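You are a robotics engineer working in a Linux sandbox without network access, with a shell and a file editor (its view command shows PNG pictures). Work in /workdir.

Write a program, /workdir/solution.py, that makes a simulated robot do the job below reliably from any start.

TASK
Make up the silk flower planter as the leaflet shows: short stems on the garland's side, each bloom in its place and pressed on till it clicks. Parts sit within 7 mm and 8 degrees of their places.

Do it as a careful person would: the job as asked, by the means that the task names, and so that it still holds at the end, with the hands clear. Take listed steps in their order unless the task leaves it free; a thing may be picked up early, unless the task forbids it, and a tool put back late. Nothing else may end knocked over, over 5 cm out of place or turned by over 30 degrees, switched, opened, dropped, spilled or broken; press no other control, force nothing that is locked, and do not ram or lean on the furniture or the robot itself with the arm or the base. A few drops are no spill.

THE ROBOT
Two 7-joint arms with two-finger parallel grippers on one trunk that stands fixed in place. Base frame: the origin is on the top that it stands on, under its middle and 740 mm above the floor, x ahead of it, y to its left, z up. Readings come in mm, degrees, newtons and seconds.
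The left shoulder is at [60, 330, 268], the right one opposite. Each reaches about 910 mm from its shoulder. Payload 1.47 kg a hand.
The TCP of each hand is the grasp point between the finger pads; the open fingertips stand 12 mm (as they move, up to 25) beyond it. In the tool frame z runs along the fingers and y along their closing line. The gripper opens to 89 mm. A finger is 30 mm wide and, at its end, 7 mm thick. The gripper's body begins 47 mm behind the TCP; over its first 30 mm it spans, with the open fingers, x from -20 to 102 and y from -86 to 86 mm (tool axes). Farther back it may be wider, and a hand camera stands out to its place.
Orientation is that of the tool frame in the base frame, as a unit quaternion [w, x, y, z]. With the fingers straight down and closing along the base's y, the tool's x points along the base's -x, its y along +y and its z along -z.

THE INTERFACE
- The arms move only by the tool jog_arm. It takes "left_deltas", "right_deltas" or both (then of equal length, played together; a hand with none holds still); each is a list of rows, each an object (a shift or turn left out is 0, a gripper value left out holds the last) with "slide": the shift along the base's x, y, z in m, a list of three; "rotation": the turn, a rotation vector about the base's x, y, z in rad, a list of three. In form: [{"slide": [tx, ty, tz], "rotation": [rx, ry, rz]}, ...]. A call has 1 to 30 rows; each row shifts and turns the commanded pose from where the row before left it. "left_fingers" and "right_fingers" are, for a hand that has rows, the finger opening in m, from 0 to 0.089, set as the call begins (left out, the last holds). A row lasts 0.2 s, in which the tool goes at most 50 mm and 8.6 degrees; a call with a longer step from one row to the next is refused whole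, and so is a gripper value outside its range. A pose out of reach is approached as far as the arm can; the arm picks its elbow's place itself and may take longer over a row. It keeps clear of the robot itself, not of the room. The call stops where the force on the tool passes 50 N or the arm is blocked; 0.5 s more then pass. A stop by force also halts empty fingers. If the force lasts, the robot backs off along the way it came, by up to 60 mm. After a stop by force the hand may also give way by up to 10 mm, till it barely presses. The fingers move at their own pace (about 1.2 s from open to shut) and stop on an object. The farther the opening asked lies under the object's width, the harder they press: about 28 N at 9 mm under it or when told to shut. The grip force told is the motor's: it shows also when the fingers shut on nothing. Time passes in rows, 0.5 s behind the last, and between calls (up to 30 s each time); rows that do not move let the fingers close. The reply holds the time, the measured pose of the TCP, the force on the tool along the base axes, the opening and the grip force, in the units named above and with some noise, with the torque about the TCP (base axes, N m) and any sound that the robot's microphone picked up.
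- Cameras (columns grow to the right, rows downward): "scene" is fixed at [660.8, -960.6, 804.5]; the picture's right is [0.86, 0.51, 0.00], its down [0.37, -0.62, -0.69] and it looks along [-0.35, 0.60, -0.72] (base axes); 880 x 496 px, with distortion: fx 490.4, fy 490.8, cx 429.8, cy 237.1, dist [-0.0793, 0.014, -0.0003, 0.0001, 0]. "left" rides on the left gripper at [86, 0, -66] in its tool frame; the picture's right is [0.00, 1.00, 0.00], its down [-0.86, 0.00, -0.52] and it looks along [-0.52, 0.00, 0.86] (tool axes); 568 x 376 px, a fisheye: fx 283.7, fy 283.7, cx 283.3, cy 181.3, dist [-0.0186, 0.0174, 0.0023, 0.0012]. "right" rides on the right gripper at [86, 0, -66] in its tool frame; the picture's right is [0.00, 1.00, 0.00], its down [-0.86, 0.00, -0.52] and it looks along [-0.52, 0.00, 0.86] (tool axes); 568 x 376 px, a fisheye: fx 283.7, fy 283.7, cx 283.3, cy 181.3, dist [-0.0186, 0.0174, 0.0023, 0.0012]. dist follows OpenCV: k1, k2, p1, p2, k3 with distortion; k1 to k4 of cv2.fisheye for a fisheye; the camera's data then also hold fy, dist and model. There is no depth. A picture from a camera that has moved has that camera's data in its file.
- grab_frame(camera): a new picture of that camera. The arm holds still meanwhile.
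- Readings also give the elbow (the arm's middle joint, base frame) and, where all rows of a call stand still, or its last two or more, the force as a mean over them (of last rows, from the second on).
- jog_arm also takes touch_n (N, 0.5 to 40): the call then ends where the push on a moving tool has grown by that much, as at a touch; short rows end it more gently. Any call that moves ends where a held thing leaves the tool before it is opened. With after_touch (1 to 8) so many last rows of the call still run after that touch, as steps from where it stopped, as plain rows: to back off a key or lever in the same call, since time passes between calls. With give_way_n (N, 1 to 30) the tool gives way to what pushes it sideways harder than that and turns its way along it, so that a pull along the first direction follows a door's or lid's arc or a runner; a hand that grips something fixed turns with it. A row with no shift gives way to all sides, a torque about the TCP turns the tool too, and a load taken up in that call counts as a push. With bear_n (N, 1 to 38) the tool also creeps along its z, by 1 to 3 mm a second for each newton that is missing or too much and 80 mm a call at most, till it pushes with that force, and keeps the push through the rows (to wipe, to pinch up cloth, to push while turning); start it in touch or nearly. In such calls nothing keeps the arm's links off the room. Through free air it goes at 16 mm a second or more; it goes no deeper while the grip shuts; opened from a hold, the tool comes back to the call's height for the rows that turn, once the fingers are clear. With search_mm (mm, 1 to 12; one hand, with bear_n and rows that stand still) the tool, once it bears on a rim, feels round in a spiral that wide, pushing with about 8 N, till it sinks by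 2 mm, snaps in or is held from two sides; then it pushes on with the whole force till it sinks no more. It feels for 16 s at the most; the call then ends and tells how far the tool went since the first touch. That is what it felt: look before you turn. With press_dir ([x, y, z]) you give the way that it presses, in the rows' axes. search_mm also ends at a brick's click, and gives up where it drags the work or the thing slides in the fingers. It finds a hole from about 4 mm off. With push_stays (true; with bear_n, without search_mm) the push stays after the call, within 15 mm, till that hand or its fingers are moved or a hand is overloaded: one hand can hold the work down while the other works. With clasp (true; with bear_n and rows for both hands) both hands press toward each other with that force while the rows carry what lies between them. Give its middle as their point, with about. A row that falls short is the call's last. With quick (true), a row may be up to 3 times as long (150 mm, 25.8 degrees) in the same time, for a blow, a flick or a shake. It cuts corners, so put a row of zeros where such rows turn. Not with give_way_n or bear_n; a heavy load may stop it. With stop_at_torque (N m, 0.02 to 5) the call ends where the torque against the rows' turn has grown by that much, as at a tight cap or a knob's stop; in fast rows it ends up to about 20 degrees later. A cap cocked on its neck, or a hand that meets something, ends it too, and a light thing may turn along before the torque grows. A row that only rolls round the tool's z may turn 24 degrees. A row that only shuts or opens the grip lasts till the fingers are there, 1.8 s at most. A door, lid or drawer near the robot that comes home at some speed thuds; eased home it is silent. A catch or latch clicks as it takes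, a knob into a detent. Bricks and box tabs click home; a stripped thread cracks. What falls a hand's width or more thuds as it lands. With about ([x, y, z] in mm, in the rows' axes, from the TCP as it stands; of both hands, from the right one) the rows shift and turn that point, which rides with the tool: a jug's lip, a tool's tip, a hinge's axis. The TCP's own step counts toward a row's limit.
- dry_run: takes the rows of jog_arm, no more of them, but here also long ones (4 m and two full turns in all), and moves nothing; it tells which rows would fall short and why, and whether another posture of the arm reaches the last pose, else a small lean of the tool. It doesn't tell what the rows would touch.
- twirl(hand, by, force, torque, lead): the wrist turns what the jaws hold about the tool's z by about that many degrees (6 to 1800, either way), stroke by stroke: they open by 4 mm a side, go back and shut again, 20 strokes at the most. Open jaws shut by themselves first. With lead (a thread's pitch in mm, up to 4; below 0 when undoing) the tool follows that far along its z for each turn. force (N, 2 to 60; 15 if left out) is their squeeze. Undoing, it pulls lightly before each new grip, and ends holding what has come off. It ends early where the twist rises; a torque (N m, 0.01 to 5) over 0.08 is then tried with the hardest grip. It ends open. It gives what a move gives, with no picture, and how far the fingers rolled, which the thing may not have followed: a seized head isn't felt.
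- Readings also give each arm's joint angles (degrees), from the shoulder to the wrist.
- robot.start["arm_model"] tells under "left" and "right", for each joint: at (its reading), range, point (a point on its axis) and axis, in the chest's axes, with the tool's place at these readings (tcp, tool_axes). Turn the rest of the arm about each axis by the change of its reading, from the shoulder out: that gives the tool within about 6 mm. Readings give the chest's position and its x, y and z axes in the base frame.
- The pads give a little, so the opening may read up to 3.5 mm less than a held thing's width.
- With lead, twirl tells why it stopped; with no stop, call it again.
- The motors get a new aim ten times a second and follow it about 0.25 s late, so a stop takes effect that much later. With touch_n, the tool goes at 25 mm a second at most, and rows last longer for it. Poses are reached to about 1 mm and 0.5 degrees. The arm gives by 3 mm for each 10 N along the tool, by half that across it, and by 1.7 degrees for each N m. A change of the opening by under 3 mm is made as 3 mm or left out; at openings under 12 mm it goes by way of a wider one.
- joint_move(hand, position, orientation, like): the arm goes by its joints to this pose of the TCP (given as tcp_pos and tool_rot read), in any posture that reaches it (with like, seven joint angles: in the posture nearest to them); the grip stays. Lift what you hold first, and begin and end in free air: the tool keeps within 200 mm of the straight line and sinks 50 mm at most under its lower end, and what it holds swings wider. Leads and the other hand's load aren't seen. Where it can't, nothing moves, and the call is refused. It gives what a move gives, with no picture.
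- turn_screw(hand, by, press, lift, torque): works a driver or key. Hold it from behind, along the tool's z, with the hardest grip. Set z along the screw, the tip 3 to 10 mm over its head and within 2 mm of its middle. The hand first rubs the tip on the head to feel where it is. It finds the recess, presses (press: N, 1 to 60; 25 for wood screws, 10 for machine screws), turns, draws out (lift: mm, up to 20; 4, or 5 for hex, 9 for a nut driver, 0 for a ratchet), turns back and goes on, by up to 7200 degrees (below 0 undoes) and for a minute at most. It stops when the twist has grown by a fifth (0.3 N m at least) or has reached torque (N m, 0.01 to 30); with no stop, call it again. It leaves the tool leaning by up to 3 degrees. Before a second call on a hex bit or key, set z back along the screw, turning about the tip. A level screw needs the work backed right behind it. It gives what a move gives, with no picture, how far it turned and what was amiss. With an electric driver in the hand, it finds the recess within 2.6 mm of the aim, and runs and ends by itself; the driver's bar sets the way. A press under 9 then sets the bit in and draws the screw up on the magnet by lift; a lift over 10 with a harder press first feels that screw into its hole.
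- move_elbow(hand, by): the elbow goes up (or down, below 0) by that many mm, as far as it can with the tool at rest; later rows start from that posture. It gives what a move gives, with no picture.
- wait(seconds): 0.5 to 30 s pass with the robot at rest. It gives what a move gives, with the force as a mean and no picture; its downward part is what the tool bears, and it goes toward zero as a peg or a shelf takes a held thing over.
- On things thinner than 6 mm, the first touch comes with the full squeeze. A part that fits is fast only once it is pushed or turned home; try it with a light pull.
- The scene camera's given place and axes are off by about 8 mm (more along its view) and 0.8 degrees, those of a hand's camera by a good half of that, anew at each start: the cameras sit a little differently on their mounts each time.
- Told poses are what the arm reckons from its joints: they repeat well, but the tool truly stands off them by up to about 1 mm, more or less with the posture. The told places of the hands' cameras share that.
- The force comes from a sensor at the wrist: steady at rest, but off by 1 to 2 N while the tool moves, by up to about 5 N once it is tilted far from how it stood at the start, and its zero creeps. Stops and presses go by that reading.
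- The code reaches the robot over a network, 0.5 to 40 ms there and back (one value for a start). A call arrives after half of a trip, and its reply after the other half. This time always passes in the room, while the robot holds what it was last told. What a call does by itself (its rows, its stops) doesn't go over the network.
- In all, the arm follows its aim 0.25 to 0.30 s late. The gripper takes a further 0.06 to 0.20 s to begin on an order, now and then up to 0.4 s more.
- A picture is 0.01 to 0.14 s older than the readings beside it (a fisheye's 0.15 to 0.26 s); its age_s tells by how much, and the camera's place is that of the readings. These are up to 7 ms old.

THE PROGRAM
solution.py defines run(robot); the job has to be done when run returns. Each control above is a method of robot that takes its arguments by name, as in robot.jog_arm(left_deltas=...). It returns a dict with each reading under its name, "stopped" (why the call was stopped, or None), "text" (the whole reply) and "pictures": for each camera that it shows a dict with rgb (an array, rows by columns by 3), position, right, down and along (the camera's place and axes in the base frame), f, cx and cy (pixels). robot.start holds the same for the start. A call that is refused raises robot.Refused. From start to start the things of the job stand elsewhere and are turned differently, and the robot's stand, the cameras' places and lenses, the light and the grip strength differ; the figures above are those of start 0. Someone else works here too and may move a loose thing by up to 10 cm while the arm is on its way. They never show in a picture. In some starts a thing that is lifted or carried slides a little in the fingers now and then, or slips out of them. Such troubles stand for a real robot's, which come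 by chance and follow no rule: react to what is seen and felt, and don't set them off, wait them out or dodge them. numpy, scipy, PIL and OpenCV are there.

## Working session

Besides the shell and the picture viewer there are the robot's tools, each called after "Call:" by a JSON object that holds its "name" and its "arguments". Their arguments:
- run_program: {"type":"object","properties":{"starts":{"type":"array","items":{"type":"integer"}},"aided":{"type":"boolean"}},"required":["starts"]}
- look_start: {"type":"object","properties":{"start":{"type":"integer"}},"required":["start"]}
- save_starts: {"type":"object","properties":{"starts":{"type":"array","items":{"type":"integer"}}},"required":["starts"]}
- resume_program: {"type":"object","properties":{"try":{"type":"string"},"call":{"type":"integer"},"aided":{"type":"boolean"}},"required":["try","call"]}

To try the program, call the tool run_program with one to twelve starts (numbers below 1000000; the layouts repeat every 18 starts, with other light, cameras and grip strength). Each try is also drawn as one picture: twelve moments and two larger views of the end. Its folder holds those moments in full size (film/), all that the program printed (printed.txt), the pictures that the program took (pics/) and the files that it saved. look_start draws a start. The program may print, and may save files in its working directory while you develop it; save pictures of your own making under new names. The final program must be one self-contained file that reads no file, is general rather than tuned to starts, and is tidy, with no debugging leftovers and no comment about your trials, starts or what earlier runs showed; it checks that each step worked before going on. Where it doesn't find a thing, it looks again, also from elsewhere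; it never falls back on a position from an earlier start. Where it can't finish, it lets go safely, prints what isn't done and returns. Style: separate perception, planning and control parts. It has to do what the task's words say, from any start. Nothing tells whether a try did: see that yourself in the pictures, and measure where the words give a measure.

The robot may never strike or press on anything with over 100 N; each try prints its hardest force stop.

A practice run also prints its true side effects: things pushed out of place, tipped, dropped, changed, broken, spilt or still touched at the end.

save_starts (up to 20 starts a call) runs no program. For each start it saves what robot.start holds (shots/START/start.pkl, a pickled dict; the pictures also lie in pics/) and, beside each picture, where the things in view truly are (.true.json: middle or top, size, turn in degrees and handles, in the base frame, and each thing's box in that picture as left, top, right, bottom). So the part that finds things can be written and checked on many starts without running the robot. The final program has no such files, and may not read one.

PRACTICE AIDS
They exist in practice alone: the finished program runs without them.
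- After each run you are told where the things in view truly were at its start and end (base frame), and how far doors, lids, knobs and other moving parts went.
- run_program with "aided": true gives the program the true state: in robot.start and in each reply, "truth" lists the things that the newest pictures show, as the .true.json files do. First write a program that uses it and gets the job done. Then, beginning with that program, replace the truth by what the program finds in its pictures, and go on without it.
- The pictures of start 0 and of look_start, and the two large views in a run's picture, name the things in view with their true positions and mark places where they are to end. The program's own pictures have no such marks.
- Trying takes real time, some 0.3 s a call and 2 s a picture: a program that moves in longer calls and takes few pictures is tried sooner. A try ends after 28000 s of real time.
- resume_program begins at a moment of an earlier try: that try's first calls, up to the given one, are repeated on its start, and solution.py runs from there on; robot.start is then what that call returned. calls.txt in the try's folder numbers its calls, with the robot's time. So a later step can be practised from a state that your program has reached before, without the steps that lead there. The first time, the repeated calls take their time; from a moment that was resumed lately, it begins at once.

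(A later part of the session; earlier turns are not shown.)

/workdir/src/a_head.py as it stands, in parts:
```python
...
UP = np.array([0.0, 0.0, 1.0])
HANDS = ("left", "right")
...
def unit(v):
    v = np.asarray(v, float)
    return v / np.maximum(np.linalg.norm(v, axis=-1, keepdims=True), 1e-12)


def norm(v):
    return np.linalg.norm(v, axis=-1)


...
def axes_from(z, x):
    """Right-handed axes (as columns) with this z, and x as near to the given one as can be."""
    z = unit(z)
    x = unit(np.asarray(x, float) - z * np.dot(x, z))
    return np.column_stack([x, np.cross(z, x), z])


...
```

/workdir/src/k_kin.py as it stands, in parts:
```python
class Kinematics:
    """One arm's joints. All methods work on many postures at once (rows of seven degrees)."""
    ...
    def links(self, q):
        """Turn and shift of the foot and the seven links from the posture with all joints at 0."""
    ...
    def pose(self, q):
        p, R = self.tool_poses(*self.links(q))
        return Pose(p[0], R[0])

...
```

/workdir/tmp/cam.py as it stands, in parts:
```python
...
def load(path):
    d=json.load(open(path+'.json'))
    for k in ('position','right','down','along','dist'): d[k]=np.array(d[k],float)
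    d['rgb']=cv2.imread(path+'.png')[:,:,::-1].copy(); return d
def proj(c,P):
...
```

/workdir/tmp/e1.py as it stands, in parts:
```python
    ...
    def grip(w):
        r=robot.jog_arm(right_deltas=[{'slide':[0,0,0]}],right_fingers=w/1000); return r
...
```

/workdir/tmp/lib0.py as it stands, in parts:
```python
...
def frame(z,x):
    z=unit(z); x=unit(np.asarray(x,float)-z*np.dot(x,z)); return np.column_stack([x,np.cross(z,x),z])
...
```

View /workdir/tmp/a.png

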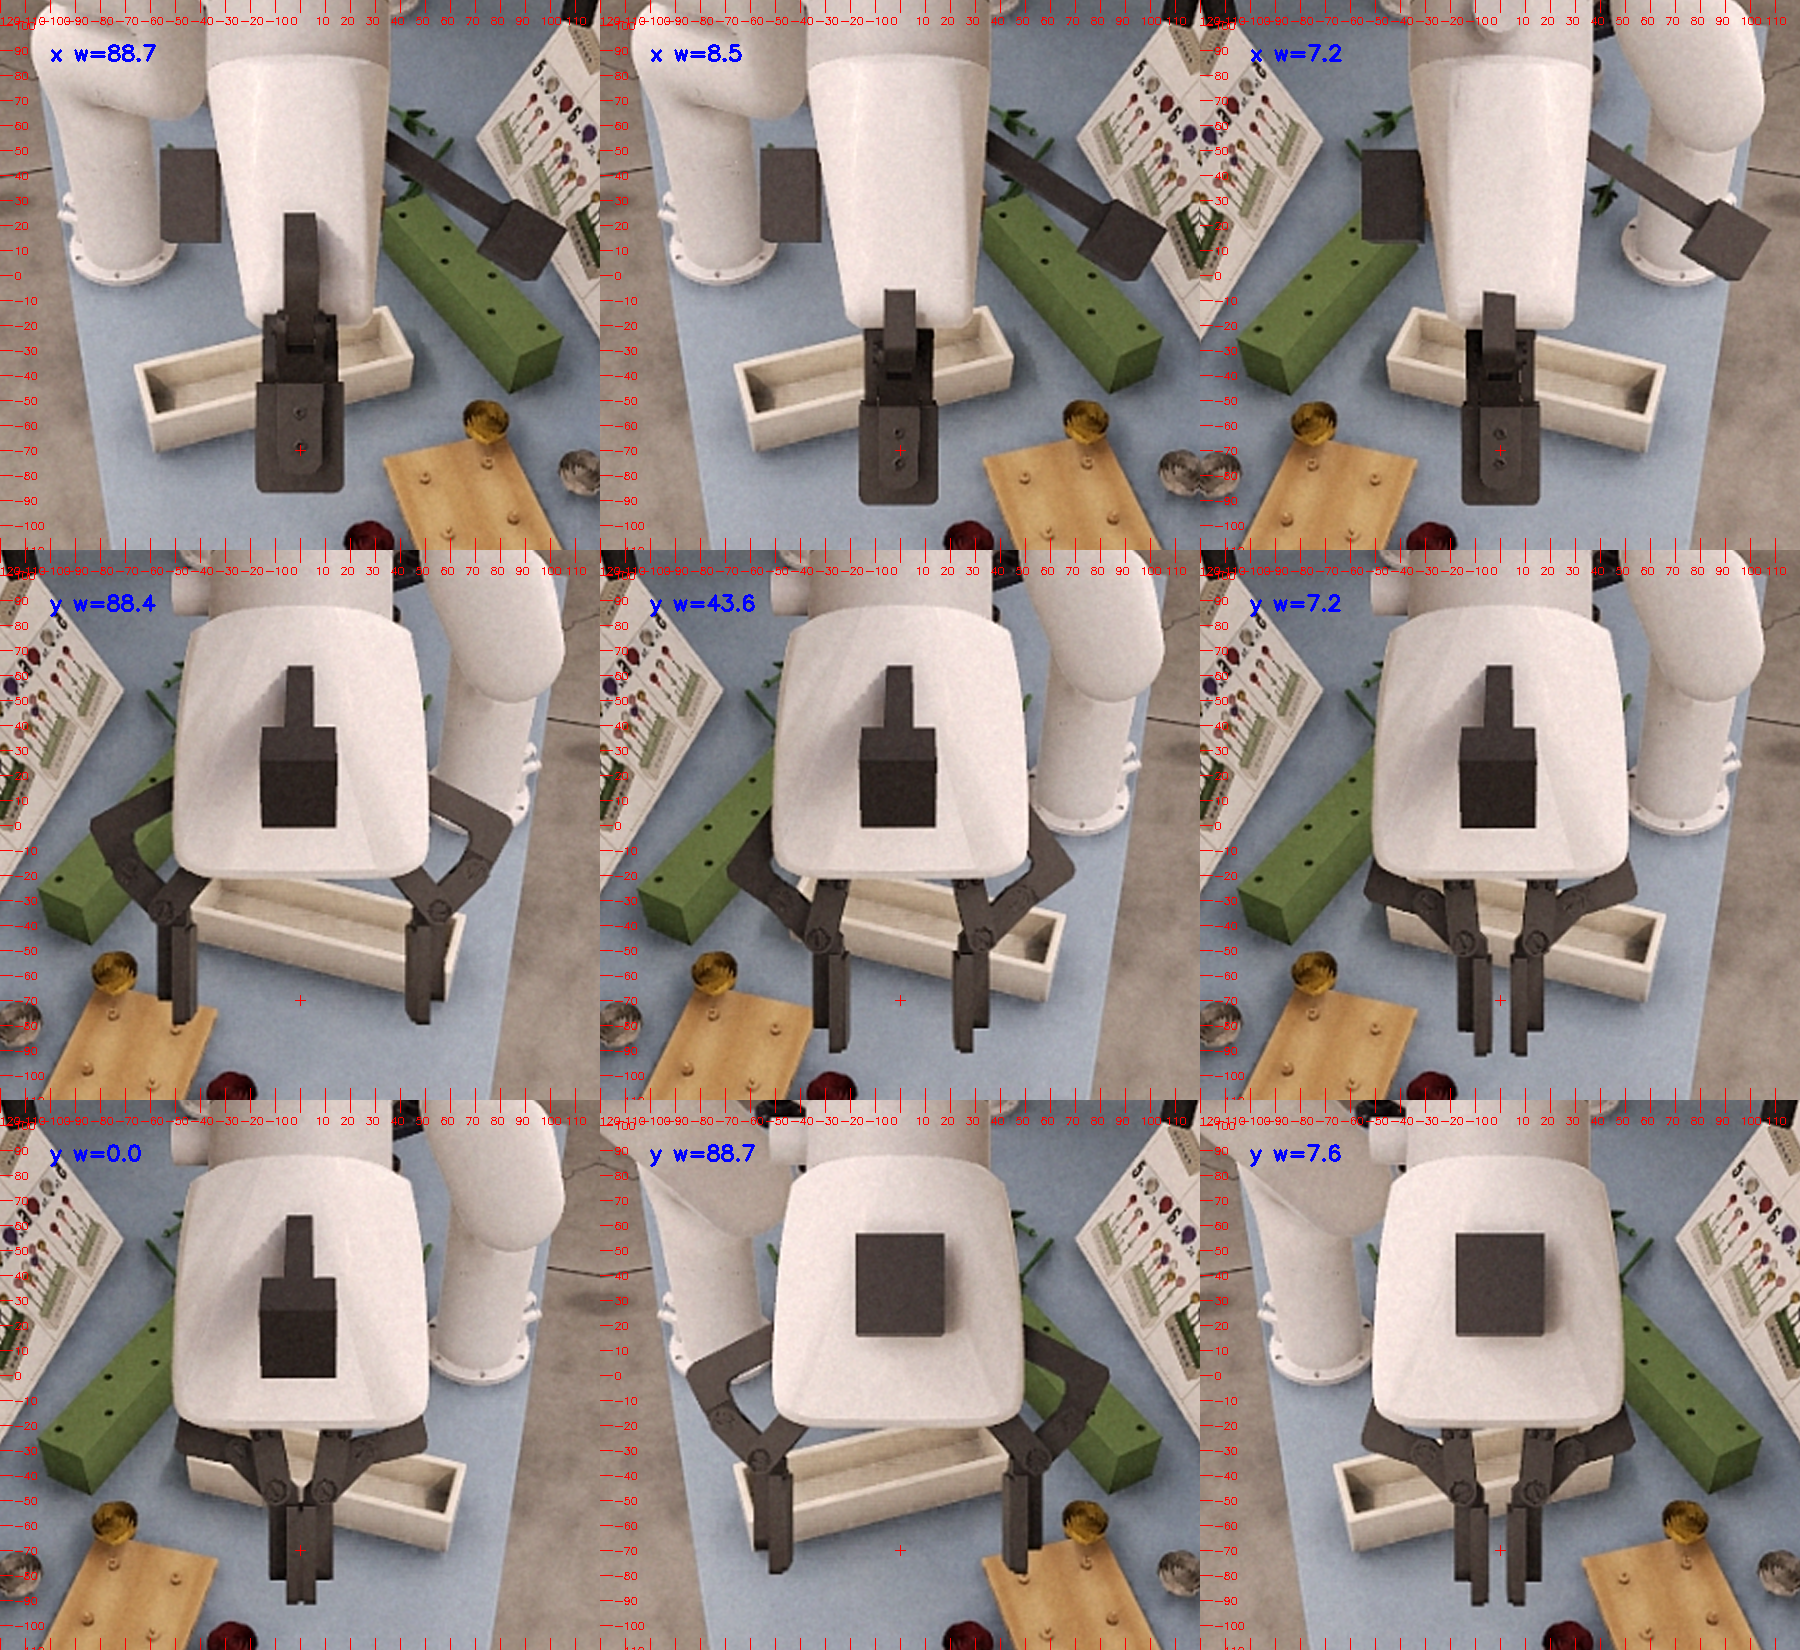

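```bash
cd /workdir && cat > src/l_body.py <<'E'
def beads(*corners, spacing=0.7):
    """Spheres (x, y, z, radius) strung along a line of such spheres."""
    corners = np.array(corners, float)
    strung = [corners[:1]]
    for a, b in zip(corners, corners[1:]):
        count = int(np.ceil(norm(b[:3] - a[:3]) / (spacing * (a[3] + b[3]) / 2)))
        strung.append(np.linspace(a, b, count + 1)[1:])
    return np.vstack(strung)


def mirrored(spheres, signs):
    return np.vstack([spheres, spheres * [*signs, 1]])


# The foot and the first six links, from the shoulder, with all joints at 0.
LINK_SPHERES = [
    beads((0, 0, -250, 52), (0, 0, -130, 50)),
    beads((0, 0, -90, 50), (0, 0, 0, 52)),
    beads((0, 70, 0, 56), (0, 70, 70, 50), (0, 0, 125, 50), (0, 0, 170, 48)),
    beads((0, 0, 210, 48), (52, 0, 293, 52)),
    beads((52, -65, 293, 54), (5, -65, 350, 46), (-25, 0, 410, 46), (-25, 0, 450, 44)),
    beads((-25, 0, 490, 44), (-25, -35, 550, 42), (-25, -45, 635, 44)),
    beads((-25, 5, 635, 44), (-101, 0, 640, 44), (-101, 0, 700, 42)),
]
BACK_OF_HAND = np.vstack([
    beads((0, 0, -175, 40), (0, 0, -150, 39)),
    mirrored(beads((0, 16, -125, 37), (2, 22, -95, 31), (4, 28, -70, 26)), (1, -1, 1)),
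    beads((4, -40, -59, 13), (4, 40, -59, 13), spacing=1.6),
    mirrored(beads((-10, -40, -56, 11), (-10, 40, -56, 11), spacing=1.3) - [4, 0, 0, 0], (-1, 1, 1)) + [4, 0, 0, 0],
    mirrored(beads((-45, 7, -110, 17), (-45, 7, -92, 17), spacing=1.2), (1, -1, 1)),
    beads((42, 0, -118, 9), (76, 0, -94, 9), spacing=1.6),
    [(91, 0, -81, 20), (0, -44, -166, 12)],
])
FINGER_HALF_WIDTH = 15.5


def fingertip(opening):
    """How far the fingertips stand beyond the TCP."""
    return np.sqrt(55.0 ** 2 - (opening / 2 - 9) ** 2) - 30


def hand_spheres(opening):
    """The gripper at this opening as spheres in the tool frame."""
    y, tip = opening / 2, fingertip(opening)
    pad = [(x, y + 3.3, tip - z, 3.5) for x in np.linspace(-12.3, 12.3, 5) for z in np.linspace(3.3, 36, 6)]
    crank = np.interp(opening, (0, 44, 89), (44, 62, 78)), np.interp(opening, (0, 8, 44, 89), (-43, -45, -51, -70))
    finger = np.vstack([
        pad,
        beads((0, y + 6, tip - 15, 8), (0, y + 6, tip - 36, 8), spacing=1.3),
        mirrored(beads((7, y + 11, tip - 45, 8), (7, 20, -75, 8), spacing=2.0)[:3], (-1, 1, 1)),
        beads((0, y + 19, tip - 53, 8), (0, *crank, 8), (0, 46, crank[1] - 14, 8), spacing=9),
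        [(0, (y + 19 + crank[0]) / 2, (tip - 53 + crank[1]) / 2, 8)],
    ])
    return np.vstack([BACK_OF_HAND, mirrored(finger, (1, -1, 1))])


E
cat > tmp/ov.py <<'E'
import sys; sys.path.insert(0,'tmp')
from cam import *
exec(open('src/a_head.py').read()+open('src/k_kin.py').read()+open('src/l_body.py').read())
def draw(s,c,K,sc=1.0):
    im=cv2.resize(c['rgb'][:,:,::-1],None,fx=sc,fy=sc)
    cols=[(255,0,0),(0,160,0),(0,0,255),(255,0,255),(0,160,255),(200,200,0),(0,0,0),(0,255,0)]
    for h in HANDS:
        R,t=K[h].links(np.array(s[h+'_joint angles']))
        for k in range(8):
            if k<7: S=LINK_SPHERES[k]; P=(S[:,:3]+K[h].shoulder)@R[0,k].T+t[0,k]
            else: S=hand_spheres(s[h+'_grip_width']); P=K[h].pose(np.array(s[h+'_joint angles'])).out(S[:,:3])
            m=np.zeros(im.shape[:2],np.uint8)
            for p,r in zip(P,S[:,3]):
                d=unit(p-c['position']); 
                if d@c['along']<0.5: continue
                A=axes_from(d,UP+0.01); a=np.linspace(0,6.28,24)
                uv=proj(c,p+r*(np.cos(a)[:,None]*A[:,0]+np.sin(a)[:,None]*A[:,1]))*sc
                cv2.fillPoly(m,[uv.astype(np.int32)],255)
            cv2.drawContours(im,cv2.findContours(m,cv2.RETR_EXTERNAL,cv2.CHAIN_APPROX_NONE)[0],-1,cols[k],1)
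    return im
if __name__=='__main__':
    ims=[]
    for i in (5,17,7,11):
        s=pickle.load(open(f'shots/{i}/start.pkl','rb')); K={h:Kinematics(s['arm_model'][h],s['chest position']) for h in HANDS}
        im=draw(s,s['pictures']['scene'],K,2 if i in(5,17) else 1)
        ims.append(im[:496,600:1480] if i in (5,17) else im)
    s=pickle.load(open(f'shots/0/start.pkl','rb')); K={h:Kinematics(s['arm_model'][h],s['chest position']) for h in HANDS}
    out=pickle.load(open('runs/006_start0/grip.pkl','rb'))
    for k in (0,4): ims.append(draw(*out[k],K))
    cv2.imwrite('tmp/a.png',np.vstack([np.hstack(ims[k:k+2]) for k in range(0,6,2)]))
    print(len(hand_spheres(8)),len(hand_spheres(89)),sum(map(len,LINK_SPHERES)))
E
python3 tmp/ov.py
```

```text
129 129 43
```

View /workdir/tmp/a.png

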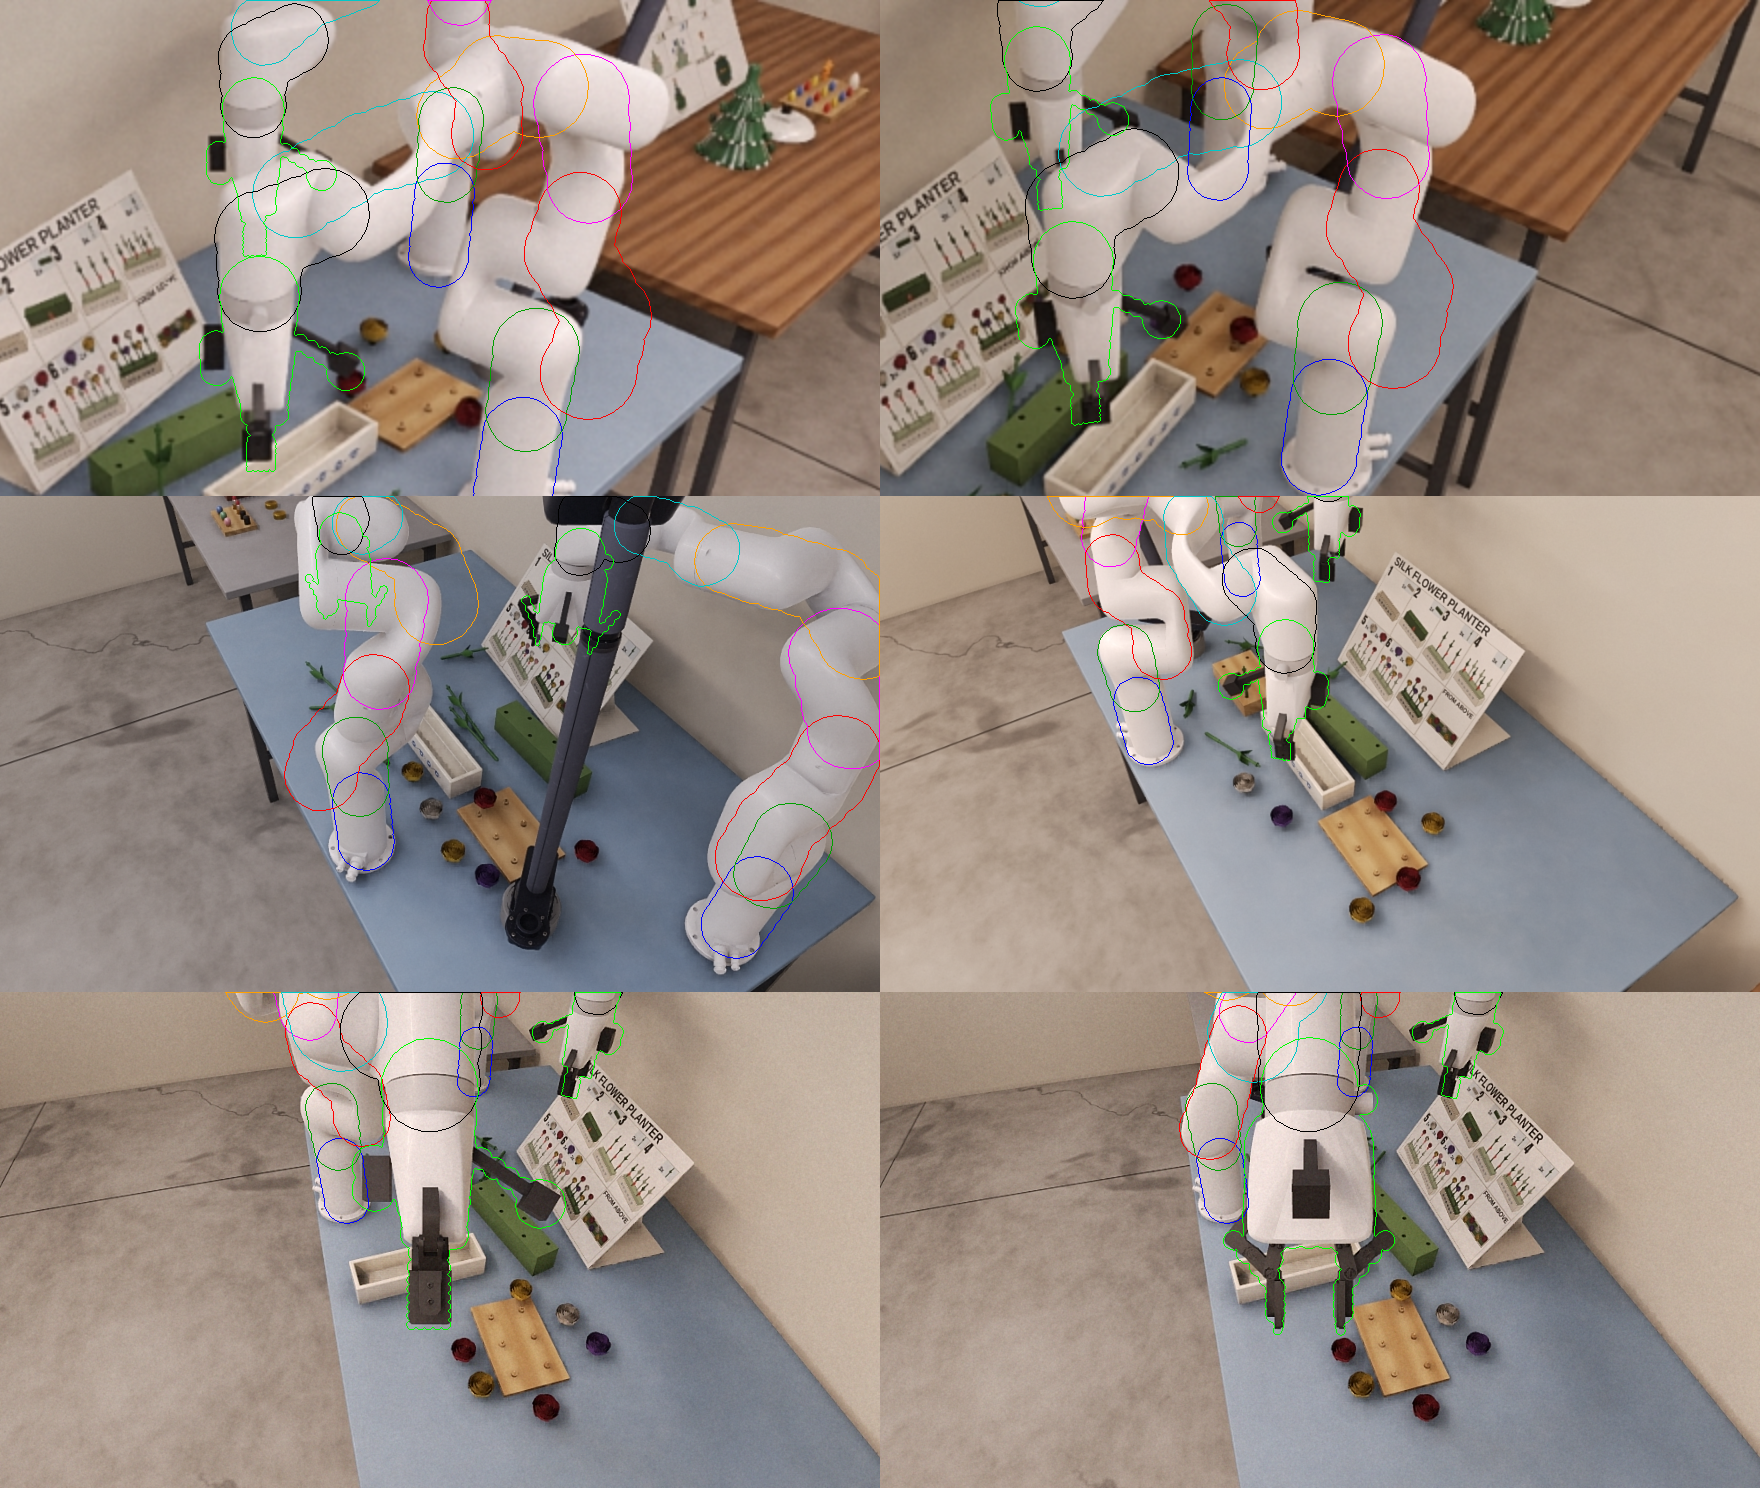

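```bash
cd /workdir && python3 - <<'E'
s=open('src/l_body.py').read()
a=s.index('# The foot and'); b=s.index('BACK_OF_HAND')
s=s[:a]+'''# The right arm's foot and first six links, from the shoulder, with all joints at 0. The left is its mirror image.
LINK_SPHERES = [
    beads((0, 0, -250, 52), (0, 0, -130, 50)),
    beads((0, 0, -90, 50), (0, 0, 0, 52)),
    beads((0, 82, 0, 54), (0, 78, 85, 48), (0, 0, 110, 50), (0, 0, 170, 47)),
    beads((0, 0, 205, 47), (52, 0, 293, 52)),
    beads((52, -82, 293, 52), (-20, -75, 355, 46), (-25, 0, 385, 46), (-25, 0, 440, 44)),
    beads((-25, 0, 480, 43), (-25, 45, 545, 38), (-25, 52, 635, 42)),
    beads((-25, -12, 635, 44), (-101, 0, 630, 44), (-101, 0, 700, 41)),
]
'''+s[b:]
s=s.replace("[(91, 0, -81, 20), (0, -44, -166, 12)]","[(91, 0, -81, 20), (0, -44, -166, 12), (0, 44, -166, 12)]")
open('src/l_body.py','w').write(s)
s=open('tmp/ov.py').read()
s=s.replace("S=LINK_SPHERES[k];","S=LINK_SPHERES[k]*[1,1 if h=='right' else -1,1,1];")
s=s.replace("    return im\n","""    for z in range(0,1000,50):
        uv=proj(c,np.array([0,0,z]))*sc; cv2.circle(im,tuple(uv.astype(int)),3,(0,255,255),-1)
    return im
""")
s=s.replace("for k in (0,4): ims.append(draw(*out[k],K))","""
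    for i in (2,10):
        s=pickle.load(open(f'shots/{i}/start.pkl','rb')); K={h:Kinematics(s['arm_model'][h],s['chest position']) for h in HANDS}; ims.append(draw(s,s['pictures']['scene'],K))""")
open('tmp/ov.py','w').write(s)
E
python3 tmp/ov.py
```

```text
130 130 46
```

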